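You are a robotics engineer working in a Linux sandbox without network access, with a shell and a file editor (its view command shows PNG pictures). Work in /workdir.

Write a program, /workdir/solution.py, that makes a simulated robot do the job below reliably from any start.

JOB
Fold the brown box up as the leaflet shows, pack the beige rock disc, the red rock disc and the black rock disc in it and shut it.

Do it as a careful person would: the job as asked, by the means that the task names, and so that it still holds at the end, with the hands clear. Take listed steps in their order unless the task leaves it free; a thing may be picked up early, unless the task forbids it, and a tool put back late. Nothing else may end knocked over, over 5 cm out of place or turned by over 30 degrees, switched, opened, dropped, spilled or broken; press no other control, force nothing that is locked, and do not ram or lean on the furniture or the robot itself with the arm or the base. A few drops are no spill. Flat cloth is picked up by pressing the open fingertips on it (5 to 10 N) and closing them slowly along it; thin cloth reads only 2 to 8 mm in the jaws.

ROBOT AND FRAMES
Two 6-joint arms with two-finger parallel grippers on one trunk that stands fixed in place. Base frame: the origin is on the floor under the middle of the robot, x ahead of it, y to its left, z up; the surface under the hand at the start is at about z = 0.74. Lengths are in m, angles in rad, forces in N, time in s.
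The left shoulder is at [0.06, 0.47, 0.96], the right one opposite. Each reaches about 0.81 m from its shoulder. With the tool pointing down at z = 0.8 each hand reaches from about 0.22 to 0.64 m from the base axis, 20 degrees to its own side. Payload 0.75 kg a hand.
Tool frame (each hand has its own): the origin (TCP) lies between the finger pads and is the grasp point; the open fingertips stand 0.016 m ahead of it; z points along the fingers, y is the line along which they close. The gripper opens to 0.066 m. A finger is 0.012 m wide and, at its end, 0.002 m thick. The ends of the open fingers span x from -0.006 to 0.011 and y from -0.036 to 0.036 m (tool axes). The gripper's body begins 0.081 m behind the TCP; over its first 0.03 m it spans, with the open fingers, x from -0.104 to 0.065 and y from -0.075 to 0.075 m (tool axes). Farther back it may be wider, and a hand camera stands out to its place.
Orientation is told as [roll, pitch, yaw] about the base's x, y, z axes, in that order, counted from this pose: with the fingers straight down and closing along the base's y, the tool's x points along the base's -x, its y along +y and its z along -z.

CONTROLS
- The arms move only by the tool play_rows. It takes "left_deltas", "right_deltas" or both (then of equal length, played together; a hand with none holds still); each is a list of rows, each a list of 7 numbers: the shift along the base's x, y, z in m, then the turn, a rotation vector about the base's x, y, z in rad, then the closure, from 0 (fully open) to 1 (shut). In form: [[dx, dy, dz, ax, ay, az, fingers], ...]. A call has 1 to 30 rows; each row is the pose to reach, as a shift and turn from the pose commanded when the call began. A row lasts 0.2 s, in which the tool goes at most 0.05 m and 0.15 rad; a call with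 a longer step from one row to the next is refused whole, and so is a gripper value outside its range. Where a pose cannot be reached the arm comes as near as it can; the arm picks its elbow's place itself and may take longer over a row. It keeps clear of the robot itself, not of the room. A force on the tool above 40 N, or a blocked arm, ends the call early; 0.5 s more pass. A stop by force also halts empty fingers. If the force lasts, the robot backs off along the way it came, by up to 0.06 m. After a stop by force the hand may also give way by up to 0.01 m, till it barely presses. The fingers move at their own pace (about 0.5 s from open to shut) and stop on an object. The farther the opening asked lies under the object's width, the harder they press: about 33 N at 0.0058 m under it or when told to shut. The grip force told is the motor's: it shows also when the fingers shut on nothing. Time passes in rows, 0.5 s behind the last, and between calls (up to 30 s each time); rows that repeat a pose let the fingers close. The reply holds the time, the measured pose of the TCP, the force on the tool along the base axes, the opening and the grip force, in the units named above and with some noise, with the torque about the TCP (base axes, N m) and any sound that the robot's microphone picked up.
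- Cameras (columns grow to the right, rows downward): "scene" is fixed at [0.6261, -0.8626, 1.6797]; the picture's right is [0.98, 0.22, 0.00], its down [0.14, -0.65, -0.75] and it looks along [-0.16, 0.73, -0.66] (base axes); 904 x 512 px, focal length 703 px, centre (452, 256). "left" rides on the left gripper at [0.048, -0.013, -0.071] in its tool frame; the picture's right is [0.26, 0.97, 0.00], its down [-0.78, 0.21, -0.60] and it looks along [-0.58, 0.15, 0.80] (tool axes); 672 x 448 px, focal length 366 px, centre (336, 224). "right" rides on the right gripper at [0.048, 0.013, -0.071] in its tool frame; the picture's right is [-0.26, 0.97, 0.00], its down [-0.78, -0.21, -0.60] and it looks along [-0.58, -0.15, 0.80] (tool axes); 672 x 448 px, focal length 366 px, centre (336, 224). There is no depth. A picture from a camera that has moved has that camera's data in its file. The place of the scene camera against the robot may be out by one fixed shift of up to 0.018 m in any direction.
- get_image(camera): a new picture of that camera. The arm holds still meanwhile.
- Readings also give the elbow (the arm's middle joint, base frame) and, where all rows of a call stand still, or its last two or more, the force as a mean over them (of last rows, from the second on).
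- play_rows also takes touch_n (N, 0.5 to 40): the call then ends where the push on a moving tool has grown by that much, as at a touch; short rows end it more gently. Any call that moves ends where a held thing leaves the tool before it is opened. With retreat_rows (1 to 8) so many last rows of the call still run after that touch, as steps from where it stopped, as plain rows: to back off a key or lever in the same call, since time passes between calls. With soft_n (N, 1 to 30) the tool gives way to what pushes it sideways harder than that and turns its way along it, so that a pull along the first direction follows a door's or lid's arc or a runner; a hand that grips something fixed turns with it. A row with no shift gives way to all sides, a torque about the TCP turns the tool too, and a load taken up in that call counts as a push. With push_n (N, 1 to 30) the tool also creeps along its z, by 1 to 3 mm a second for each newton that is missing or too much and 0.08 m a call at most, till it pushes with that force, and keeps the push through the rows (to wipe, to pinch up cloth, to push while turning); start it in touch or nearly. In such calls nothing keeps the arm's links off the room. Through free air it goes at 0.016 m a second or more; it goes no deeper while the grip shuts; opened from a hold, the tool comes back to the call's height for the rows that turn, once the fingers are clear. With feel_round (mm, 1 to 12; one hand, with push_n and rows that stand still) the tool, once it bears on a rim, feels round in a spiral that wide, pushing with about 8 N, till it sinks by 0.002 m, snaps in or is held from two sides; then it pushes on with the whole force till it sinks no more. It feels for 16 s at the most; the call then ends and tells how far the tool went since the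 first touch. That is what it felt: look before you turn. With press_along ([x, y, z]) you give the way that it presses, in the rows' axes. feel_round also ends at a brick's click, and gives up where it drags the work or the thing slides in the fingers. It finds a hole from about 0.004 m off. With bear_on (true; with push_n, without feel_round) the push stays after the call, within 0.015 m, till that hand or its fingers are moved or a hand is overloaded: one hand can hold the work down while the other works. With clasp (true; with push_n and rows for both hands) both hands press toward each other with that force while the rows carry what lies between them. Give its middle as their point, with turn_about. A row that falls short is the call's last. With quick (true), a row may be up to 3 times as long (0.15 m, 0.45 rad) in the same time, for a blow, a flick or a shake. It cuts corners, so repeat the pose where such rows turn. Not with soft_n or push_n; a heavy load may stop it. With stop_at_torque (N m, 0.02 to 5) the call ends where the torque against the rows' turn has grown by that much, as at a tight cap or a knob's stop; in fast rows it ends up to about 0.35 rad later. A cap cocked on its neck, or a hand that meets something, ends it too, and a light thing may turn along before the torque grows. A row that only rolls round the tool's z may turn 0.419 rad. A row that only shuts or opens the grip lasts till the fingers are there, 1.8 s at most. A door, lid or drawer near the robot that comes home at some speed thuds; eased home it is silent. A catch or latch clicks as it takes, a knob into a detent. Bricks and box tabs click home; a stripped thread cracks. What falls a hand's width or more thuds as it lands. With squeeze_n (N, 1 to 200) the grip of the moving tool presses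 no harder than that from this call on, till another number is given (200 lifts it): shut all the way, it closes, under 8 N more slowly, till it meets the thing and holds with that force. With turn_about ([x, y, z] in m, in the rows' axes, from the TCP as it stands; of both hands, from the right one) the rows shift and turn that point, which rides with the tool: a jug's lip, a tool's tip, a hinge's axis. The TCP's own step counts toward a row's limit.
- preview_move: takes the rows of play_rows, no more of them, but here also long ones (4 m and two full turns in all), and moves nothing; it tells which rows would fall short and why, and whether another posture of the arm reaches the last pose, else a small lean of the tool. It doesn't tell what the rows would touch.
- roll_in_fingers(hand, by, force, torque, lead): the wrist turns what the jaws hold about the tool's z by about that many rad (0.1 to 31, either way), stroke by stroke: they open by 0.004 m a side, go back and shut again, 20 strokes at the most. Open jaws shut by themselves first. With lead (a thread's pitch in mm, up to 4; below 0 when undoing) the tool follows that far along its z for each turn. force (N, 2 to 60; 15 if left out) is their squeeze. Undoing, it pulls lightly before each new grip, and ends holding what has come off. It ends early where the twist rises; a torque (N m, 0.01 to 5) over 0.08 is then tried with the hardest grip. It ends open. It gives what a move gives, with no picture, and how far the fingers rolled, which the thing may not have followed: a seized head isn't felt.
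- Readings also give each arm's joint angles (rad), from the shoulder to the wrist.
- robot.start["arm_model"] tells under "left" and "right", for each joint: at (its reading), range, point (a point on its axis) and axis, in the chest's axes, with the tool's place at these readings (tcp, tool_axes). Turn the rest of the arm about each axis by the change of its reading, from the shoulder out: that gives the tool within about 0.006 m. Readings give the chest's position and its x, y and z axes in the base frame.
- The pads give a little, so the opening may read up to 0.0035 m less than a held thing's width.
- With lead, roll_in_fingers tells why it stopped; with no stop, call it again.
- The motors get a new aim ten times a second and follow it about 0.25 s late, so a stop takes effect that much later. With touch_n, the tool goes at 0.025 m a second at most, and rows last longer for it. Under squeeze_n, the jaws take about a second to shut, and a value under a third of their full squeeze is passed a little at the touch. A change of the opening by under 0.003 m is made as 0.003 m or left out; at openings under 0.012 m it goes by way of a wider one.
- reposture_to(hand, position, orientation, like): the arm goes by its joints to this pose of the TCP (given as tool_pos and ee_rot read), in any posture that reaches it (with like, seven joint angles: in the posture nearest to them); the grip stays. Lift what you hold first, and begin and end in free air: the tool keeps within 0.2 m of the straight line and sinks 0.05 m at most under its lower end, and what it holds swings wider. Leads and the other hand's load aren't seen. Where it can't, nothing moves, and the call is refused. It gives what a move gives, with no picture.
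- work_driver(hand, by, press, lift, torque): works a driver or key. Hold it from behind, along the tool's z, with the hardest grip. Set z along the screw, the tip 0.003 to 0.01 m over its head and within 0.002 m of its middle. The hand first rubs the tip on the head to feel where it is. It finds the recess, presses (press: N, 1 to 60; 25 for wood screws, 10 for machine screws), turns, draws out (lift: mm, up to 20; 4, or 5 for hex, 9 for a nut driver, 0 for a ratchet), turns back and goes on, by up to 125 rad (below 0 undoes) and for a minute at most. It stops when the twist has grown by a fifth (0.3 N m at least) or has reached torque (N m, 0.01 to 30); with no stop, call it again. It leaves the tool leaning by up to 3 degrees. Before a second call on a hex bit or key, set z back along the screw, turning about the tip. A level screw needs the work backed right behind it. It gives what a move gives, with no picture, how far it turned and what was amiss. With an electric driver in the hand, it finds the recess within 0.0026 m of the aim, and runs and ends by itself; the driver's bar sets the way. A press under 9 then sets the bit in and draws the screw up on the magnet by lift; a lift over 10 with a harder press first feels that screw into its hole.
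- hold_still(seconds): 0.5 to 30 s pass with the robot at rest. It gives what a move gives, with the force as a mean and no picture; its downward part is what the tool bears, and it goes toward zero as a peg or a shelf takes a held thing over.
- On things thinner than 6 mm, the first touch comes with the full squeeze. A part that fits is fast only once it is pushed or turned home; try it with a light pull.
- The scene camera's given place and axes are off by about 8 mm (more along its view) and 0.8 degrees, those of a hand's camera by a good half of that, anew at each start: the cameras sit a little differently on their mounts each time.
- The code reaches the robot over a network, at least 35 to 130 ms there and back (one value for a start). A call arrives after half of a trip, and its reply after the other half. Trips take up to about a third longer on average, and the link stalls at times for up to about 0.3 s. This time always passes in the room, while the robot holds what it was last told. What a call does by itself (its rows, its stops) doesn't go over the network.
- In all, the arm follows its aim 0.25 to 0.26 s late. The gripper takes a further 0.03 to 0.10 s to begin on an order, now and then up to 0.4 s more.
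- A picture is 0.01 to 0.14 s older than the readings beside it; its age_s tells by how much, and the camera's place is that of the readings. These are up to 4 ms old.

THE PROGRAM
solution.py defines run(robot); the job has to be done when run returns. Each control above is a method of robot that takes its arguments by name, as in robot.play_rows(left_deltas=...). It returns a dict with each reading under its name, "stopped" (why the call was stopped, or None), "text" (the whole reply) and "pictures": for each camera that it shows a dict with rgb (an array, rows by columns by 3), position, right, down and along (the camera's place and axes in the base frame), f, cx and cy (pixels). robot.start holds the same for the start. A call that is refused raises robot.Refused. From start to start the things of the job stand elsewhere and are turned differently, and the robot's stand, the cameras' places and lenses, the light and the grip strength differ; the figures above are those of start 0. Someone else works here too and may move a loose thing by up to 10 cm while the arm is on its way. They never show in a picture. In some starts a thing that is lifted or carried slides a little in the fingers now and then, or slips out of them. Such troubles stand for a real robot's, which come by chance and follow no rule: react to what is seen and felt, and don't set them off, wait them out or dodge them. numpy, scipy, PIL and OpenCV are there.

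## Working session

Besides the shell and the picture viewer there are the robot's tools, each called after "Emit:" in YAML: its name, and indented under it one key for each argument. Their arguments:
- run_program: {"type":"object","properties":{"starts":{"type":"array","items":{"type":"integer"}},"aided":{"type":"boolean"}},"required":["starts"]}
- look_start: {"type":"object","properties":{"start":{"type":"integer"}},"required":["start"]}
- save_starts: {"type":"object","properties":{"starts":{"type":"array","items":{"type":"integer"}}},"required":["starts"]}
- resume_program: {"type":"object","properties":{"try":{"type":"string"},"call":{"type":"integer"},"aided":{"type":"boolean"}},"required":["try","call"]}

Start 0 reads:
t: 0.0
left_tool_pos: [0.3155, 0.1592, 1.0742]
left_ee_rot: [0.012, 0.009, -0.003]
left_ft_force: [1.8, 0.2, -0.1]
left_torque: [-0.01, -0.01, 0.04]
left_grip_width: 0.066
left_finger_force: 0.0
left_joint angles: [0.883, 0.161, 0.0, 1.321, 0.0, 1.677, 0.878]
left_elbow: [0.128, 0.3881, 1.2471]
right_tool_pos: [0.3404, -0.0906, 1.0021]
right_ee_rot: [-0.013, 0.011, 0.004]
right_ft_force: [0.0, 0.0, -0.2]
right_torque: [0.02, -0.01, -0.01]
right_grip_width: 0.066
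right_finger_force: 0.0
right_joint angles: [0.934, 0.414, 0.0, 1.185, 0.002, 1.557, 0.93]
right_elbow: [0.1639, -0.329, 1.2111]
chest position: [-0.0001, -0.0, 0.96]
chest axes: [[1.0, -0.0002, 0.0], [0.0002, 1.0, 0.0], [0.0, 0.0, 1.0]]
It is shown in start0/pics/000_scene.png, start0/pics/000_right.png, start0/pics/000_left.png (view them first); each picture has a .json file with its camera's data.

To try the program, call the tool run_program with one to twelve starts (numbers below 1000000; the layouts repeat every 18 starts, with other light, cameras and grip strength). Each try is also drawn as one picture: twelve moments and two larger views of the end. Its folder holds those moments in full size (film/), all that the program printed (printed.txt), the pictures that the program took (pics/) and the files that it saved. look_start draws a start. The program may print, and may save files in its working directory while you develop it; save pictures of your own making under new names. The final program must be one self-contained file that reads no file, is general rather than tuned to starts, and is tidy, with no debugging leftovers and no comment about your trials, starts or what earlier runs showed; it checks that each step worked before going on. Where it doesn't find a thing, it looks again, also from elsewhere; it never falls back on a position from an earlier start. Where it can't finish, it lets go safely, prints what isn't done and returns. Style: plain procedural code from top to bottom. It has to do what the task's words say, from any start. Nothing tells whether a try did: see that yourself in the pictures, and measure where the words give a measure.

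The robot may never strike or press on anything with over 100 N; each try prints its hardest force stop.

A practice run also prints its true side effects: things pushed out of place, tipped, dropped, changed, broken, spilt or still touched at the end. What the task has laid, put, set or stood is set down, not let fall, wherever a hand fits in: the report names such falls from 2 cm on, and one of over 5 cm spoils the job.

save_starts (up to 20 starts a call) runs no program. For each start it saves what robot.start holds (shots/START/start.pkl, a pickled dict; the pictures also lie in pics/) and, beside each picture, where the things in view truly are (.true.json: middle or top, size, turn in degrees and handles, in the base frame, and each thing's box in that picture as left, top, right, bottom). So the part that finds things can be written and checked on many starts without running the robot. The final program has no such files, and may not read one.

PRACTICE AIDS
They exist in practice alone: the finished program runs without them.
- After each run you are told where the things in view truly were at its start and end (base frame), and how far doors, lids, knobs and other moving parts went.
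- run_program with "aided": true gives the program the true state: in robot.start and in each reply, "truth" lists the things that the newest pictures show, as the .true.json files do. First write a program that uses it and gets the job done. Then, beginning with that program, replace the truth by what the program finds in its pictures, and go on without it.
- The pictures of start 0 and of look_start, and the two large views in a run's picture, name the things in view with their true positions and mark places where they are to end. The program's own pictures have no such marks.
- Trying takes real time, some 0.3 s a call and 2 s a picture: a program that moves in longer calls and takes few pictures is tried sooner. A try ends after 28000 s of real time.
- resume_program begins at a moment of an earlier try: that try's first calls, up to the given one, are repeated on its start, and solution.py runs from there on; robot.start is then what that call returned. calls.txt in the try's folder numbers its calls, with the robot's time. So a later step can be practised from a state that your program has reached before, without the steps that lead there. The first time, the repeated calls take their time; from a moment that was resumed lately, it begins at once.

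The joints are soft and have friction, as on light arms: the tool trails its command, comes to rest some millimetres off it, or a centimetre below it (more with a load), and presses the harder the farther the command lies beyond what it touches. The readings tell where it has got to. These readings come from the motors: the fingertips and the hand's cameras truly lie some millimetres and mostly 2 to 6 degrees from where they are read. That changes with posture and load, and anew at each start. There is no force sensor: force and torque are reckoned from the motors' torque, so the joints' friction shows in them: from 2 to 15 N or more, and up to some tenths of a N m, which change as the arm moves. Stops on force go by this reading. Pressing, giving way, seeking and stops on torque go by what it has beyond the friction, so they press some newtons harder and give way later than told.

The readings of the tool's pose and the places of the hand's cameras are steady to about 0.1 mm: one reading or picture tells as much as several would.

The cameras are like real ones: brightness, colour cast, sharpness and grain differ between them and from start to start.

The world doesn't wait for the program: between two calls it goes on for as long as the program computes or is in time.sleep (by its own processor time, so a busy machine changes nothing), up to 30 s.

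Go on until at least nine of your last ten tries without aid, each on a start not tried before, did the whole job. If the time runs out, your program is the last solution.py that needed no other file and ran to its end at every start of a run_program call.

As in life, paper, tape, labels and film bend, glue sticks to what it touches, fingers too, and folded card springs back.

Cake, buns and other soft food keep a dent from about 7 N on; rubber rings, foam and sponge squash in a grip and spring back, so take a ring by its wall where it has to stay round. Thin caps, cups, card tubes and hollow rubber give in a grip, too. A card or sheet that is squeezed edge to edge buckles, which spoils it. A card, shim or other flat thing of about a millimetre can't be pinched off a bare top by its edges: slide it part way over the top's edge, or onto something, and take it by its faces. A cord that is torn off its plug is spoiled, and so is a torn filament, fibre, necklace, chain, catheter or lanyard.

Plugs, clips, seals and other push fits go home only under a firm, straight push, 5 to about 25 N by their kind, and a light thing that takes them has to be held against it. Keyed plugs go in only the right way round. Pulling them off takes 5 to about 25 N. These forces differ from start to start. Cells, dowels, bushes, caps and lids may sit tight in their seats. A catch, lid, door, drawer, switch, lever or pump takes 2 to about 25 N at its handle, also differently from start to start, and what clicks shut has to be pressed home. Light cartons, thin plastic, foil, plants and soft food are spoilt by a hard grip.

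```bash
cd /workdir; ls -laR . | head -50; cat start0/pics/*.json; nproc; free -g
```

```text
.:
total 16
drwxr-xr-x  4 agent agent 4096 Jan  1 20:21 .
drwxr-xr-x 22 root  root  4096 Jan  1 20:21 ..
drwxr-xr-x  2 agent agent 4096 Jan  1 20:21 pics
drwxr-xr-x  3 agent agent 4096 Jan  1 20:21 start0

./pics:
total 8
drwxr-xr-x 2 agent agent 4096 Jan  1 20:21 .
drwxr-xr-x 4 agent agent 4096 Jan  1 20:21 ..

./start0:
total 12
drwxr-xr-x 3 agent agent 4096 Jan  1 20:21 .
drwxr-xr-x 4 agent agent 4096 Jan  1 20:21 ..
drwxr-xr-x 2 agent agent 4096 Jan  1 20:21 pics

./start0/pics:
total 1476
drwxr-xr-x 2 agent agent   4096 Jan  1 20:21 .
drwxr-xr-x 3 agent agent   4096 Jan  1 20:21 ..
-rw-r--r-- 1 agent agent    196 Jan  1  1970 000_left.json
-rw-r--r-- 1 agent agent 398650 Jan  1  1970 000_left.png
-rw-r--r-- 1 agent agent    201 Jan  1  1970 000_right.json
-rw-r--r-- 1 agent agent 421220 Jan  1  1970 000_right.png
-rw-r--r-- 1 agent agent    197 Jan  1  1970 000_scene.json
-rw-r--r-- 1 agent agent 667234 Jan  1  1970 000_scene.png
{"position": [0.2677, 0.1449, 1.1455], "right": [-0.2523, 0.9675, 0.0142], "down": [0.782, 0.1953, 0.5918], "along": [0.5698, 0.1604, -0.806], "f": 365.5, "cx": 336.0, "cy": 224.0, "age_s": 0.039}{"position": [0.2928, -0.0767, 1.0733], "right": [0.2522, 0.9676, -0.0141], "down": [0.7825, -0.1952, 0.5914], "along": [0.5694, -0.1602, -0.8063], "f": 365.5, "cx": 336.0, "cy": 224.0, "age_s": 0.028}{"position": [0.6261, -0.8626, 1.6797], "right": [0.9764, 0.2161, 0.0], "down": [0.1436, -0.649, -0.7471], "along": [-0.1615, 0.7295, -0.6647], "f": 703.4, "cx": 452.0, "cy": 256.0, "age_s": 0.042}2
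               total        used        free      shared  buff/cache   available
Mem:               3           0           3           0           0           3
Swap:              0           0           0
```

View /workdir/start0/pics/000_scene.png

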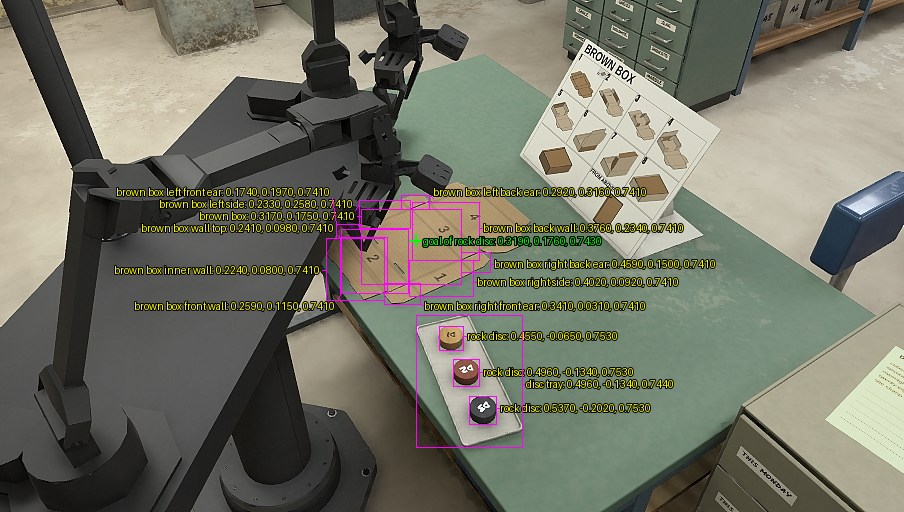

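View /workdir/start0/pics/000_right.png

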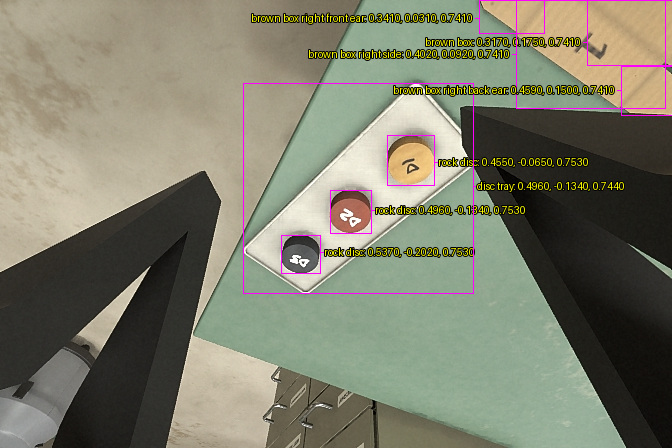

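View /workdir/start0/pics/000_left.png

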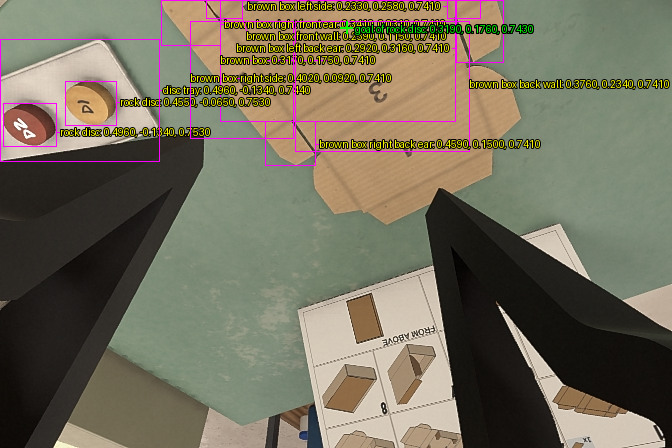

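Emit:
save_starts:
  starts: [0,1,2,3,4,5,6,7,8,9,10,11,12,13,14,15,16,17]

```text
shots/0: start.pkl, pics/000_scene.true.json, pics/000_right.true.json, pics/000_left.true.json
shots/1: start.pkl, pics/000_scene.true.json, pics/000_right.true.json, pics/000_left.true.json
shots/2: start.pkl, pics/000_scene.true.json, pics/000_right.true.json, pics/000_left.true.json
shots/3: start.pkl, pics/000_scene.true.json, pics/000_right.true.json, pics/000_left.true.json
shots/4: start.pkl, pics/000_scene.true.json, pics/000_right.true.json, pics/000_left.true.json
shots/5: start.pkl, pics/000_scene.true.json, pics/000_right.true.json, pics/000_left.true.json
shots/6: start.pkl, pics/000_scene.true.json, pics/000_right.true.json, pics/000_left.true.json
shots/7: start.pkl, pics/000_scene.true.json, pics/000_right.true.json, pics/000_left.true.json
shots/8: start.pkl, pics/000_scene.true.json, pics/000_right.true.json, pics/000_left.true.json
shots/9: start.pkl, pics/000_scene.true.json, pics/000_right.true.json, pics/000_left.true.json
shots/10: start.pkl, pics/000_scene.true.json, pics/000_right.true.json, pics/000_left.true.json
shots/11: start.pkl, pics/000_scene.true.json, pics/000_right.true.json, pics/000_left.true.json
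shots/12: start.pkl, pics/000_scene.true.json, pics/000_right.true.json, pics/000_left.true.json
shots/13: start.pkl, pics/000_scene.true.json, pics/000_right.true.json, pics/000_left.true.json
shots/14: start.pkl, pics/000_scene.true.json, pics/000_right.true.json, pics/000_left.true.json
shots/15: start.pkl, pics/000_scene.true.json, pics/000_right.true.json, pics/000_left.true.json
shots/16: start.pkl, pics/000_scene.true.json, pics/000_right.true.json, pics/000_left.true.json
shots/17: start.pkl, pics/000_scene.true.json, pics/000_right.true.json, pics/000_left.true.json
```

```bash
cd /workdir; ls shots/0 shots/0/pics; cat shots/0/pics/000_scene.true.json; python3 -c "
import pickle
s=pickle.load(open('shots/0/start.pkl','rb'))
for k,v in s.items():
    if k=='pictures':
        print(k,{c:list(p.keys()) for c,p in v.items()})
    else: print(k,':',v)
"; python3 -V; pip list 2>/dev/null
```

```text
shots/0:
pics
start.pkl

shots/0/pics:
000_left.json
000_left.png
000_left.true.json
000_right.json
000_right.png
000_right.true.json
000_scene.json
000_scene.png
000_scene.true.json
{"time_s": 0.0, "things": [{"name": "brown box", "centre": [0.317, 0.175, 0.741], "size": [0.193, 0.123, 0.003], "yaw": -45.0, "tilt": 0, "foot_top_z": [0.74, 0.743], "box": [361, 209, 461, 284]}, {"name": "rock disc", "centre": [0.455, -0.065, 0.753], "size": [0.042, 0.042, 0.018], "yaw": -164.0, "tilt": 0, "foot_top_z": [0.744, 0.762], "box": [439, 326, 463, 350]}, {"name": "brown box inside", "top": [0.319, 0.176, 0.743], "size": [0.166, 0.086], "yaw": -45.0}, {"name": "rock disc", "centre": [0.496, -0.134, 0.753], "size": [0.042, 0.042, 0.018], "yaw": -149.0, "tilt": 0, "foot_top_z": [0.744, 0.762], "box": [453, 359, 479, 386]}, {"name": "rock disc", "centre": [0.537, -0.202, 0.753], "size":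 [0.042, 0.042, 0.018], "yaw": -134.0, "tilt": 0, "foot_top_z": [0.744, 0.762], "box": [469, 396, 496, 424]}, {"name": "brown box right front ear", "centre": [0.341, 0.031, 0.741], "handles": [[0.324, 0.019, 0.741]], "moves": "turns", "axis": [-0.71, 0.7, 0.0], "pivot": [0.361, 0.05, 0.741], "now": -0.0, "shut_open": [90.0, 0.0], "box": [384, 283, 420, 304]}, {"name": "disc tray", "centre": [0.496, -0.134, 0.744], "size": [0.1, 0.26, 0.008], "yaw": -149.0, "tilt": 0, "foot_top_z": [0.74, 0.748], "box": [416, 315, 522, 447]}, {"name": "brown box right side", "centre": [0.402, 0.092, 0.741], "moves": "turns", "axis": [-0.7, -0.71, 0.0], "pivot": [0.386, 0.107, 0.741], "now": 0.0, "shut_open": [90.0, 0.0], "box": [409, 260, 473, 296]}, {"name": "brown box inner wall", "centre": [0.224, 0.08, 0.741], "handles": [[0.215, 0.071, 0.741]], "moves": "turns", "axis": [-0.71, 0.7, 0.0], "pivot": [0.239, 0.095, 0.741], "now": 0.0, "shut_open": [90.0, 0.0], "box": [326, 238, 384, 300]}, {"name": "brown box wall top", "centre": [0.241, 0.098, 0.741], "moves": "turns", "axis": [-0.71, 0.7, 0.0], "pivot": [0.244, 0.1, 0.741], "now": -0.0, "shut_open": [90.0, 0.0], "box": [340, 237, 387, 293]}, {"name": "brown box front wall", "centre": [0.259, 0.115, 0.741], "moves": "turns", "axis": [-0.71, 0.7, 0.0], "pivot": [0.274, 0.131, 0.741], "now": -0.0, "shut_open": [90.0, 0.0], "box": [341, 229, 408, 293]}, {"name": "brown box back wall", "centre": [0.376, 0.234, 0.741], "moves": "turns", "axis": [0.71, -0.7, 0.0], "pivot": [0.361, 0.218, 0.741], "now": -0.0, "shut_open": [90.0, 0.0], "box": [412, 202, 479, 260]}, {"name": "brown box left side", "centre": [0.233, 0.258, 0.741], "moves": "turns", "axis": [0.7, 0.71, 0.0], "pivot": [0.249, 0.242, 0.741], "now": 0.0, "shut_open": [90.0, 0.0], "box":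 [359, 200, 410, 228]}, {"name": "brown box right back ear", "centre": [0.459, 0.15, 0.741], "handles": [[0.469, 0.166, 0.741]], "moves": "turns", "axis": [0.71, -0.7, 0.0], "pivot": [0.443, 0.133, 0.741], "now": 0.0, "shut_open": [90.0, 0.0], "box": [461, 252, 490, 272]}, {"name": "brown box left front ear", "centre": [0.174, 0.197, 0.741], "handles": [[0.165, 0.176, 0.741]], "moves": "turns", "axis": [-0.71, 0.7, 0.0], "pivot": [0.192, 0.217, 0.741], "now": -0.0, "shut_open": [90.0, 0.0], "box": [336, 224, 361, 238]}, {"name": "brown box left back ear", "centre": [0.292, 0.316, 0.741], "handles": [[0.311, 0.323, 0.741]], "moves": "turns", "axis": [0.71, -0.7, 0.0], "pivot": [0.274, 0.299, 0.741], "now": 0.0, "shut_open": [90.0, 0.0], "box": [401, 195, 429, 209]}]}stopped : None
text : t: 0.0
left_tool_pos: [0.3155, 0.1592, 1.0742]
left_ee_rot: [0.012, 0.009, -0.003]
left_ft_force: [1.8, 0.2, -0.1]
left_torque: [-0.01, -0.01, 0.04]
left_grip_width: 0.066
left_finger_force: 0.0
left_joint angles: [0.883, 0.161, 0.0, 1.321, 0.0, 1.677, 0.878]
left_elbow: [0.128, 0.3881, 1.2471]
right_tool_pos: [0.3404, -0.0906, 1.0021]
right_ee_rot: [-0.013, 0.011, 0.004]
right_ft_force: [0.0, 0.0, -0.2]
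right_torque: [0.02, -0.01, -0.01]
right_grip_width: 0.066
right_finger_force: 0.0
right_joint angles: [0.934, 0.414, 0.0, 1.185, 0.002, 1.557, 0.93]
right_elbow: [0.1639, -0.329, 1.2111]
chest position: [-0.0001, -0.0, 0.96]
chest axes: [[1.0, -0.0002, 0.0], [0.0002, 1.0, 0.0], [0.0, 0.0, 1.0]]
t : 0.0
left_tool_pos : [0.3155, 0.1592, 1.0742]
left_ee_rot : [0.012, 0.009, -0.003]
left_ft_force : [1.8, 0.2, -0.1]
left_torque : [-0.01, -0.01, 0.04]
left_grip_width : 0.066
left_finger_force : 0.0
left_joint angles : [0.883, 0.161, 0.0, 1.321, 0.0, 1.677, 0.878]
left_elbow : [0.128, 0.3881, 1.2471]
right_tool_pos : [0.3404, -0.0906, 1.0021]
right_ee_rot : [-0.013, 0.011, 0.004]
right_ft_force : [0.0, 0.0, -0.2]
right_torque : [0.02, -0.01, -0.01]
right_grip_width : 0.066
right_finger_force : 0.0
right_joint angles : [0.934, 0.414, 0.0, 1.185, 0.002, 1.557, 0.93]
right_elbow : [0.1639, -0.329, 1.2111]
chest position : [-0.0001, -0.0, 0.96]
chest axes : [[1.0, -0.0002, 0.0], [0.0002, 1.0, 0.0], [0.0, 0.0, 1.0]]
pictures {'scene': ['position', 'right', 'down', 'along', 'f', 'cx', 'cy', 'age_s', 'rgb'], 'right': ['position', 'right', 'down', 'along', 'f', 'cx', 'cy', 'age_s', 'rgb'], 'left': ['position', 'right', 'down', 'along', 'f', 'cx', 'cy', 'age_s', 'rgb']}
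arm_model : {'left': {'at': [0.88261, 0.1597, 0.0, 1.32052, 0.00017, 1.67726, 0.87825], 'range': [[-3.05433, 3.05433], [-1.81514, 1.22173], [0.0, 0.0], [0.03491, 3.10669], [-3.05433, 3.05433], [-1.8326, 2.19911], [-3.05433, 3.05433]], 'point': [[0.06, 0.47, -0.048], [0.06, 0.47, 0.0], [0.06, 0.47, 0.0], [0.1276, 0.3877, 0.2867], [0.2542, 0.2339, 0.3048], [0.3174, 0.157, 0.3138], [0.3163, 0.1583, 0.2091]], 'axis': [[0.0, 0.0, -1.0], [0.7724, 0.6352, 0.0], [0.0, 0.0, 0.0], [0.7724, 0.6352, 0.0], [-0.6326, 0.7692, -0.0904], [0.7724, 0.6351, -0.0002], [0.0103, -0.0122, 0.9999]], 'slides': [False, False, False, False, False, False, False], 'tcp': [0.3154, 0.1594, 0.1141], 'tool_axes': [[-0.9999, 0.0035, 0.0096], [0.0036, 0.9999, 0.0122], [-0.0095, 0.0122, -0.9999]]}, 'right': {'at': [0.93427, 0.41434, 0.0, 1.18595, 0.00157, 1.55718, 0.92939], 'range': [[-3.05433, 3.05433], [-1.81514, 1.22173], [0.0, 0.0], [0.03491, 3.10669], [-3.05433, 3.05433], [-1.8326, 2.19911], [-3.05433, 3.05433]], 'point': [[0.06, -0.47, -0.0481], [0.06, -0.47, 0.0], [0.06, -0.47, 0.0], [0.1642, -0.329, 0.2506], [0.283, -0.1683, 0.2447], [0.3425, -0.0879, 0.2418], [0.3413, -0.0891, 0.1371]], 'axis': [[0.0, 0.0, 1.0], [-0.8041, 0.5944, 0.0], [0.0, 0.0, 0.0], [-0.8041, 0.5944, 0.0], [0.5942, 0.8038, -0.0295], [-0.8041, 0.5945, 0.0015], [-0.0107, -0.0119, -0.9999]], 'slides': [False, False, False, False, False, False, False], 'tcp': [0.3404, -0.0903, 0.0421], 'tool_axes': [[-0.9999, -0.0039, 0.0099], [-0.004, 0.9999, -0.0119], [-0.0099, -0.0119, -0.9999]]}}
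Python 3.13.15
```

```bash
cd /workdir; mkdir -p v; python3 -c "
from PIL import Image
W,H=904,512
for k in range(3):
    im=Image.new('RGB',(W*2,H*3))
    for i in range(6):
        im.paste(Image.open(f'shots/{k*6+i}/pics/000_scene.png'),((i%2)*W,(i//2)*H))
    im.save(f'v/scenes{k}.png')
"
python3 -c "
import json
for i in range(18):
    T={}
    for c in ['scene','left','right']:
        for t in json.load(open(f'shots/{i}/pics/000_{c}.true.json'))['things']:
            T.setdefault(t['name'],[])
            if not any(x.get('centre')==t.get('centre') for x in T[t['name']]): T[t['name']].append(t)
    b=T['brown box'][0]
    print(i,b['centre'],b['size'],b['yaw'],[(d['centre'],d['size']) for d in T['rock disc']],T['disc tray'][0]['yaw'])
    print('    ',[k for k in T if 'brown box' not in k], json.load(open(f'shots/{i}/pics/000_scene.json'))['position'])
"; python3 -c "import numpy, scipy, cv2, PIL; print(numpy.__version__, scipy.__version__, cv2.__version__, PIL.__version__)"; python3 -c "import matplotlib"; python3 -c "import mujoco"
```

```text
0 [0.317, 0.175, 0.741] [0.193, 0.123, 0.003] -45.0 [([0.455, -0.065, 0.753], [0.042, 0.042, 0.018]), ([0.496, -0.134, 0.753], [0.042, 0.042, 0.018]), ([0.537, -0.202, 0.753], [0.042, 0.042, 0.018])] -149.0
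     ['rock disc', 'disc tray'] [0.6261, -0.8626, 1.6797]
1 [0.372, 0.075, 0.741] [0.193, 0.123, 0.003] -69.0 [([0.603, -0.215, 0.753], [0.042, 0.042, 0.018]), ([0.561, -0.148, 0.753], [0.042, 0.042, 0.018]), ([0.518, -0.08, 0.753], [0.042, 0.042, 0.018])] 32.0
     ['rock disc', 'disc tray'] [1.1255, -0.7755, 1.6008]
2.3.5 1.16.1 4.12.0 12.3.0Traceback (most recent call last):
  File "<string>", line 10, in <module>
    print(i,b['centre'],b['size'],b['yaw'],[(d['centre'],d['size']) for d in T['rock disc']],T['disc tray'][0]['yaw'])
                                                                                             ~^^^^^^^^^^^^^
KeyError: 'disc tray'
Traceback (most recent call last):
  File "<string>", line 1, in <module>
    import matplotlib
ModuleNotFoundError: No module named 'matplotlib'
```

View /workdir/v/scenes0.png

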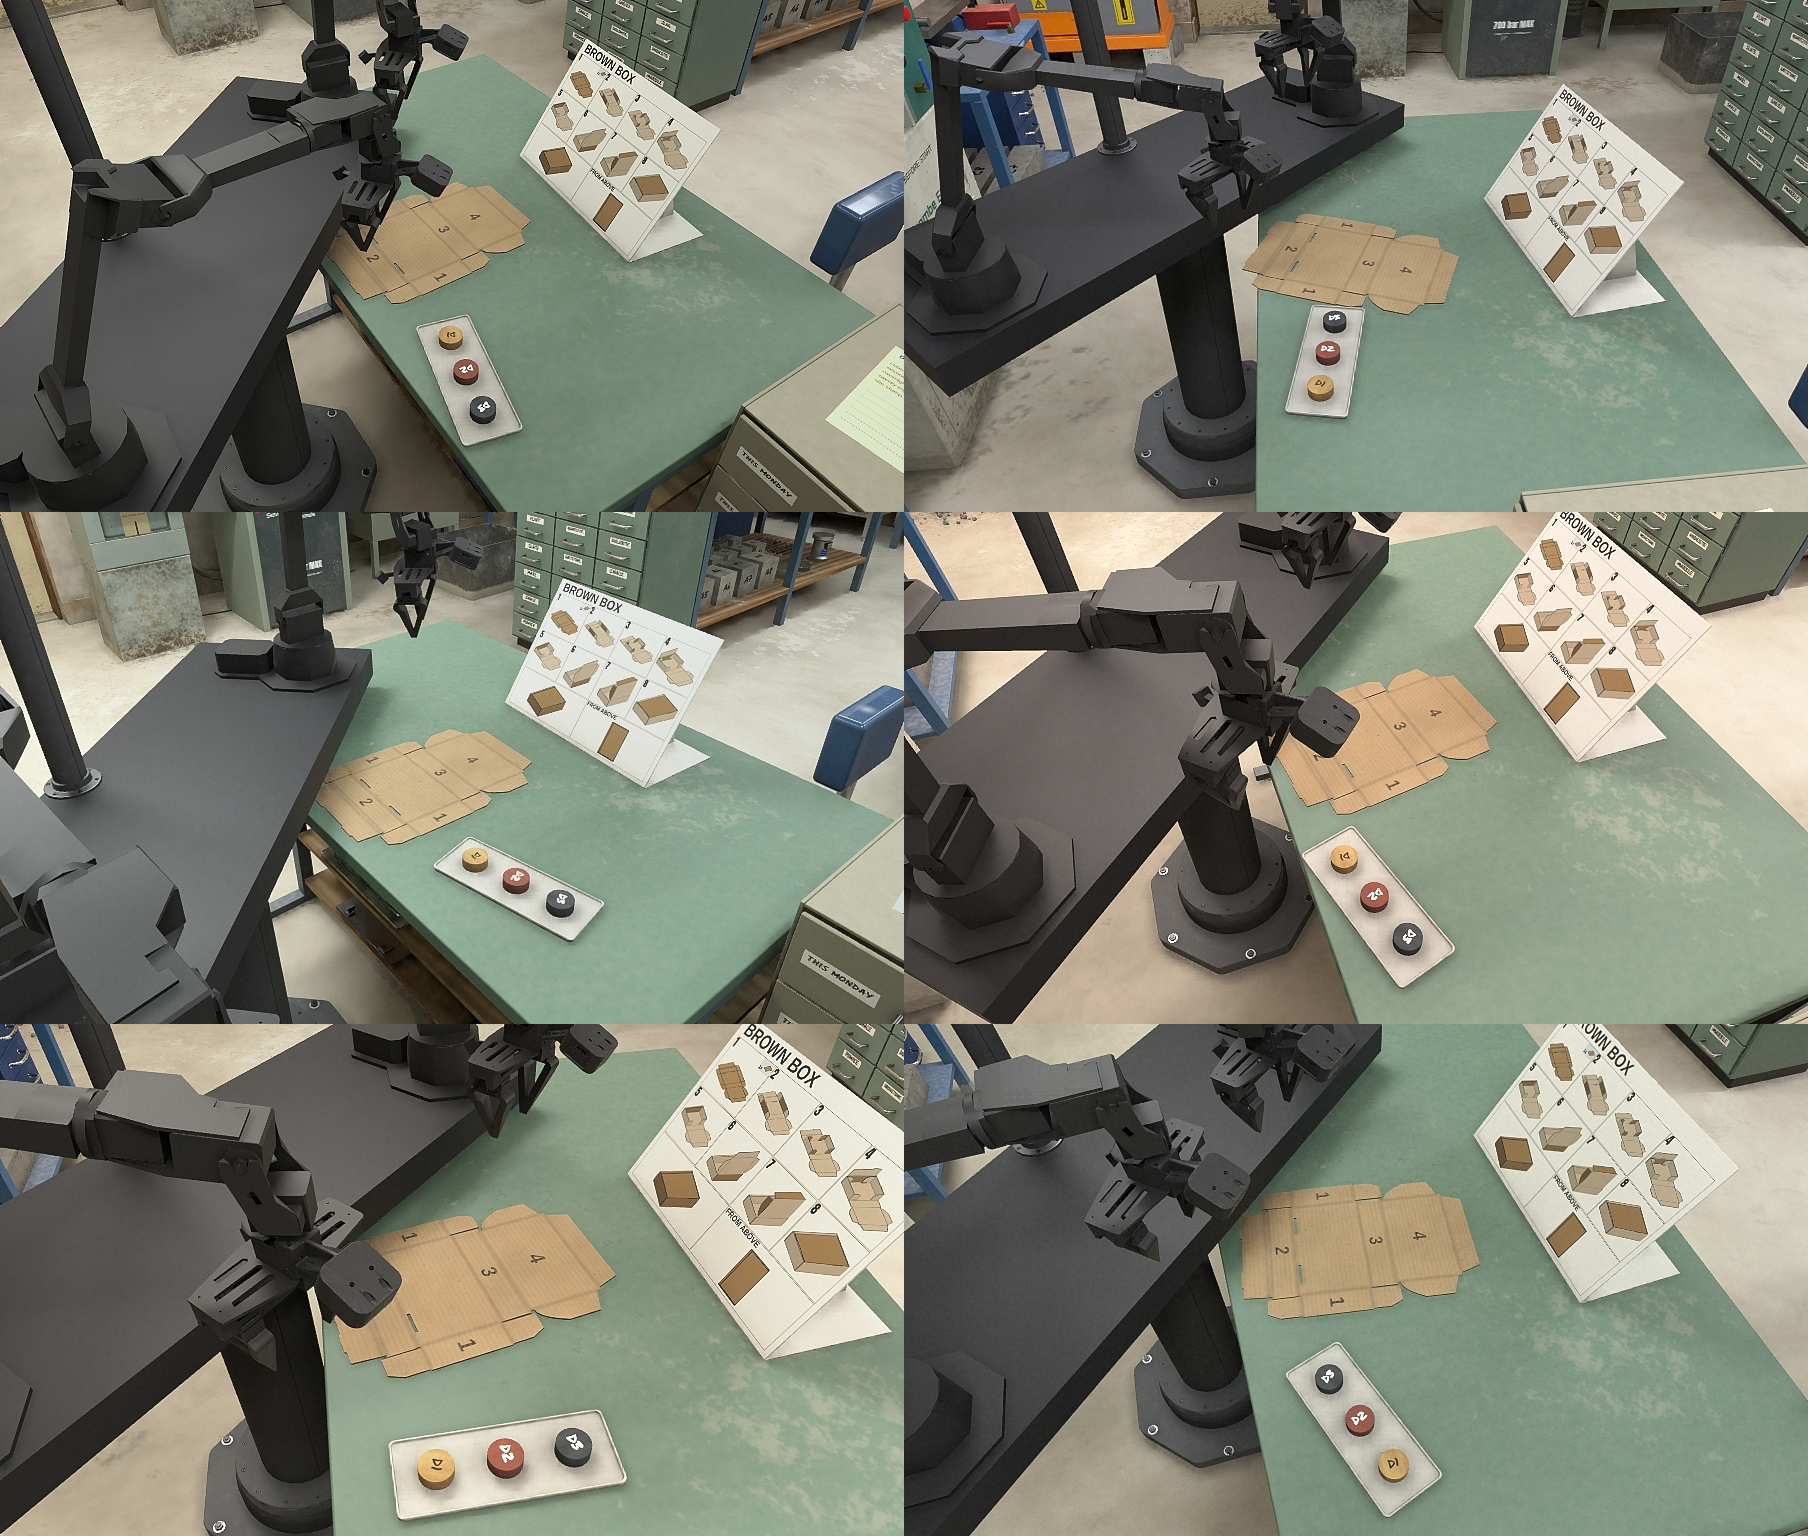

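```bash
cd /workdir; python3 -c "
import json,pickle
for i in range(18):
    T={}
    for c in ['scene','left','right']:
        for t in json.load(open(f'shots/{i}/pics/000_{c}.true.json'))['things']:
            T.setdefault(t['name'],[])
            if not any(x.get('centre')==t.get('centre') for x in T[t['name']]): T[t['name']].append(t)
    b=T['brown box'][0]
    s=pickle.load(open(f'shots/{i}/start.pkl','rb'))
    print(i,b['centre'],b['size'],b['yaw'],[(d['centre'][:2]) for d in T['rock disc']],T['rock disc'][0]['size'],T.get('disc tray',[{'yaw':None}])[0]['yaw'])
    print('    ',[k for k in T if 'brown box' not in k], json.load(open(f'shots/{i}/pics/000_scene.json'))['position'], s['left_tool_pos'], s['right_tool_pos'], s['chest position'])
allnames=set()
for i in range(18):
    for c in ['scene','left','right']:
        for t in json.load(open(f'shots/{i}/pics/000_{c}.true.json'))['things']: allnames.add(t['name'])
print(allnames)
"; python3 -c "import mujoco"; which gcc g++ cc
```

```text
0 [0.317, 0.175, 0.741] [0.193, 0.123, 0.003] -45.0 [[0.455, -0.065], [0.496, -0.134], [0.537, -0.202]] [0.042, 0.042, 0.018] -149.0
     ['rock disc', 'disc tray'] [0.6261, -0.8626, 1.6797] [0.3155, 0.1592, 1.0742] [0.3404, -0.0906, 1.0021] [-0.0001, -0.0, 0.96]
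1 [0.372, 0.075, 0.741] [0.193, 0.123, 0.003] -69.0 [[0.603, -0.215], [0.561, -0.148], [0.518, -0.08]] [0.042, 0.042, 0.018] 32.0
     ['rock disc', 'disc tray'] [1.1255, -0.7755, 1.6008] [0.2678, 0.1103, 1.0743] [0.3795, -0.1729, 0.978] [0.0002, -0.0, 0.9599]
2 [0.322, 0.18, 0.741] [0.193, 0.123, 0.003] -48.0 [[0.471, -0.029], [0.539, -0.072], [0.606, -0.115]] [0.042, 0.042, 0.018] None
     ['rock disc'] [0.5219, -0.9121, 1.5176] [0.3455, 0.2354, 1.0547] [0.3533, -0.6823, 1.0023] [0.0, -0.0, 0.9601]
3 [0.357, 0.063, 0.741] [0.193, 0.123, 0.003] -37.0 [[0.443, -0.185], [0.512, -0.225], [0.582, -0.265]] [0.042, 0.042, 0.018] -120.0
     ['rock disc', 'disc tray'] [0.6624, -0.6159, 1.5692] [0.2835, 0.0554, 1.0752] [0.4033, -0.3155, 1.0737] [0.0001, -0.0001, 0.96]
4 [0.318, 0.087, 0.741] [0.193, 0.123, 0.003] -33.0 [[0.495, -0.156], [0.552, -0.099], [0.608, -0.042]] [0.042, 0.042, 0.018] -45.0
     ['rock disc', 'disc tray'] [0.7604, -0.4715, 1.4705] [0.3749, 0.1816, 0.9987] [0.4064, -0.2285, 0.9919] [0.0001, -0.0002, 0.96]
5 [0.335, 0.1, 0.741] [0.193, 0.123, 0.003] -54.0 [[0.61, -0.196], [0.539, -0.161], [0.467, -0.126]] [0.042, 0.042, 0.018] None
     ['rock disc'] [0.6855, -0.4443, 1.603] [0.2819, 0.0613, 1.0578] [0.3069, -0.1757, 1.0612] [-0.0001, 0.0, 0.96]
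6 [0.382, 0.22, 0.741] [0.193, 0.123, 0.003] -46.0 [[0.558, 0.023], [0.587, -0.052], [0.616, -0.126]] [0.042, 0.042, 0.018] None
     ['rock disc'] [0.6158, -0.3979, 1.5924] [0.3596, 0.2124, 1.0562] [0.3349, -0.1104, 1.0152] [0.0001, 0.0001, 0.9601]
7 [0.37, 0.091, 0.741] [0.193, 0.123, 0.003] -44.0 [[0.583, -0.309], [0.523, -0.256], [0.463, -0.203]] [0.042, 0.042, 0.018] None
     ['rock disc'] [0.9053, -1.3651, 1.7611] [0.3394, 0.0952, 0.9862] [0.394, -0.2661, 1.0467] [-0.0, -0.0, 0.96]
8 [0.325, 0.159, 0.741] [0.193, 0.123, 0.003] -45.0 [[0.553, -0.154], [0.499, -0.094], [0.446, -0.035]] [0.042, 0.042, 0.018] None
     ['rock disc'] [0.6415, -0.6461, 1.881] [0.4182, 0.2435, 1.005] [0.2805, -0.0673, 1.0723] [0.0, -0.0, 0.9601]
9 [0.294, 0.091, 0.741] [0.193, 0.123, 0.003] -36.0 [[0.619, -0.18], [0.542, -0.157], [0.465, -0.135]] [0.042, 0.042, 0.018] None
     ['rock disc'] [0.8208, -0.5855, 1.3598] [0.3291, 0.1287, 1.016] [0.4017, -0.2568, 1.0428] [-0.0002, -0.0001, 0.96]
10 [0.32, 0.101, 0.741] [0.193, 0.123, 0.003] -53.0 [[0.485, -0.111], [0.535, -0.174], [0.585, -0.236]] [0.042, 0.042, 0.018] -141.0
     ['rock disc', 'disc tray'] [0.8769, -0.9059, 1.5694] [0.2723, 0.0984, 1.0727] [0.4201, -0.2596, 1.0316] [-0.0001, 0.0001, 0.9599]
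11 [0.364, 0.066, 0.741] [0.193, 0.123, 0.003] -52.0 [[0.675, -0.243], [0.62, -0.184], [0.565, -0.126]] [0.042, 0.042, 0.018] None
     ['rock disc'] [0.7473, -0.8089, 1.6483] [0.339, 0.0967, 1.0332] [0.2938, -0.7476, 1.0514] [-0.0002, 0.0, 0.9601]
12 [0.314, 0.094, 0.741] [0.193, 0.123, 0.003] -55.0 [[0.495, -0.156], [0.552, -0.099], [0.608, -0.043]] [0.042, 0.042, 0.018] -45.0
     ['rock disc', 'disc tray'] [0.7401, -0.5965, 1.8307] [0.2711, 0.1003, 1.0562] [0.3817, -0.1668, 0.9706] [-0.0001, 0.0001, 0.9601]
13 [0.374, 0.08, 0.741] [0.193, 0.123, 0.003] -28.0 [[0.608, -0.094], [0.62, -0.173], [0.632, -0.252]] [0.042, 0.042, 0.018] None
     ['rock disc'] [0.6628, -0.6422, 1.4633] [0.2794, 0.0726, 1.0555] [0.3557, -0.218, 1.0614] [0.0001, -0.0001, 0.96]
14 [0.313, 0.075, 0.741] [0.193, 0.123, 0.003] -62.0 [[0.487, -0.065], [0.524, -0.136], [0.56, -0.207]] [0.042, 0.042, 0.018] None
     ['rock disc'] [0.6578, -0.6846, 1.3708] [0.2794, 0.0731, 1.0524] [0.3141, -0.1611, 1.0756] [0.0001, 0.0002, 0.9601]
15 [0.329, 0.18, 0.741] [0.193, 0.123, 0.003] -47.0 [[0.538, -0.204], [0.503, -0.132], [0.469, -0.059]] [0.042, 0.042, 0.018] 25.0
     ['rock disc', 'disc tray'] [0.8554, -0.5411, 1.4534] [0.3091, 0.1716, 1.0553] [0.3933, -0.1343, 0.9665] [-0.0001, 0.0, 0.96]
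16 [0.324, 0.105, 0.741] [0.193, 0.123, 0.003] -54.0 [[0.413, -0.121], [0.467, -0.179], [0.521, -0.238]] [0.042, 0.042, 0.018] None
     ['rock disc'] [0.5683, -0.5117, 1.5716] [0.3298, 0.1263, 1.0356] [0.3068, -0.1758, 1.0689] [-0.0, -0.0001, 0.96]
17 [0.323, 0.096, 0.741] [0.193, 0.123, 0.003] -53.0 [[0.495, -0.156], [0.552, -0.099], [0.608, -0.043]] [0.042, 0.042, 0.018] None
     ['rock disc'] [0.7216, -0.3917, 1.5852] [0.341, 0.0904, 1.0325] [0.3195, -0.1508, 1.0376] [-0.0, 0.0001, 0.9599]
{'brown box left back ear', 'disc tray', 'brown box back wall', 'brown box front wall', 'brown box right side', 'brown box inner wall', 'brown box right front ear', 'brown box inside', 'brown box left front ear', 'brown box left lid wing', 'brown box', 'brown box left side', 'brown box right lid wing', 'brown box lid', 'brown box wall top', 'brown box right back ear', 'brown box lid flap', 'rock disc'}which: no gcc in (/usr/local/sbin:/usr/local/bin:/usr/sbin:/usr/bin:/sbin:/bin)
which: no g++ in (/usr/local/sbin:/usr/local/bin:/usr/sbin:/usr/bin:/sbin:/bin)
which: no cc in (/usr/local/sbin:/usr/local/bin:/usr/sbin:/usr/bin:/sbin:/bin)
```

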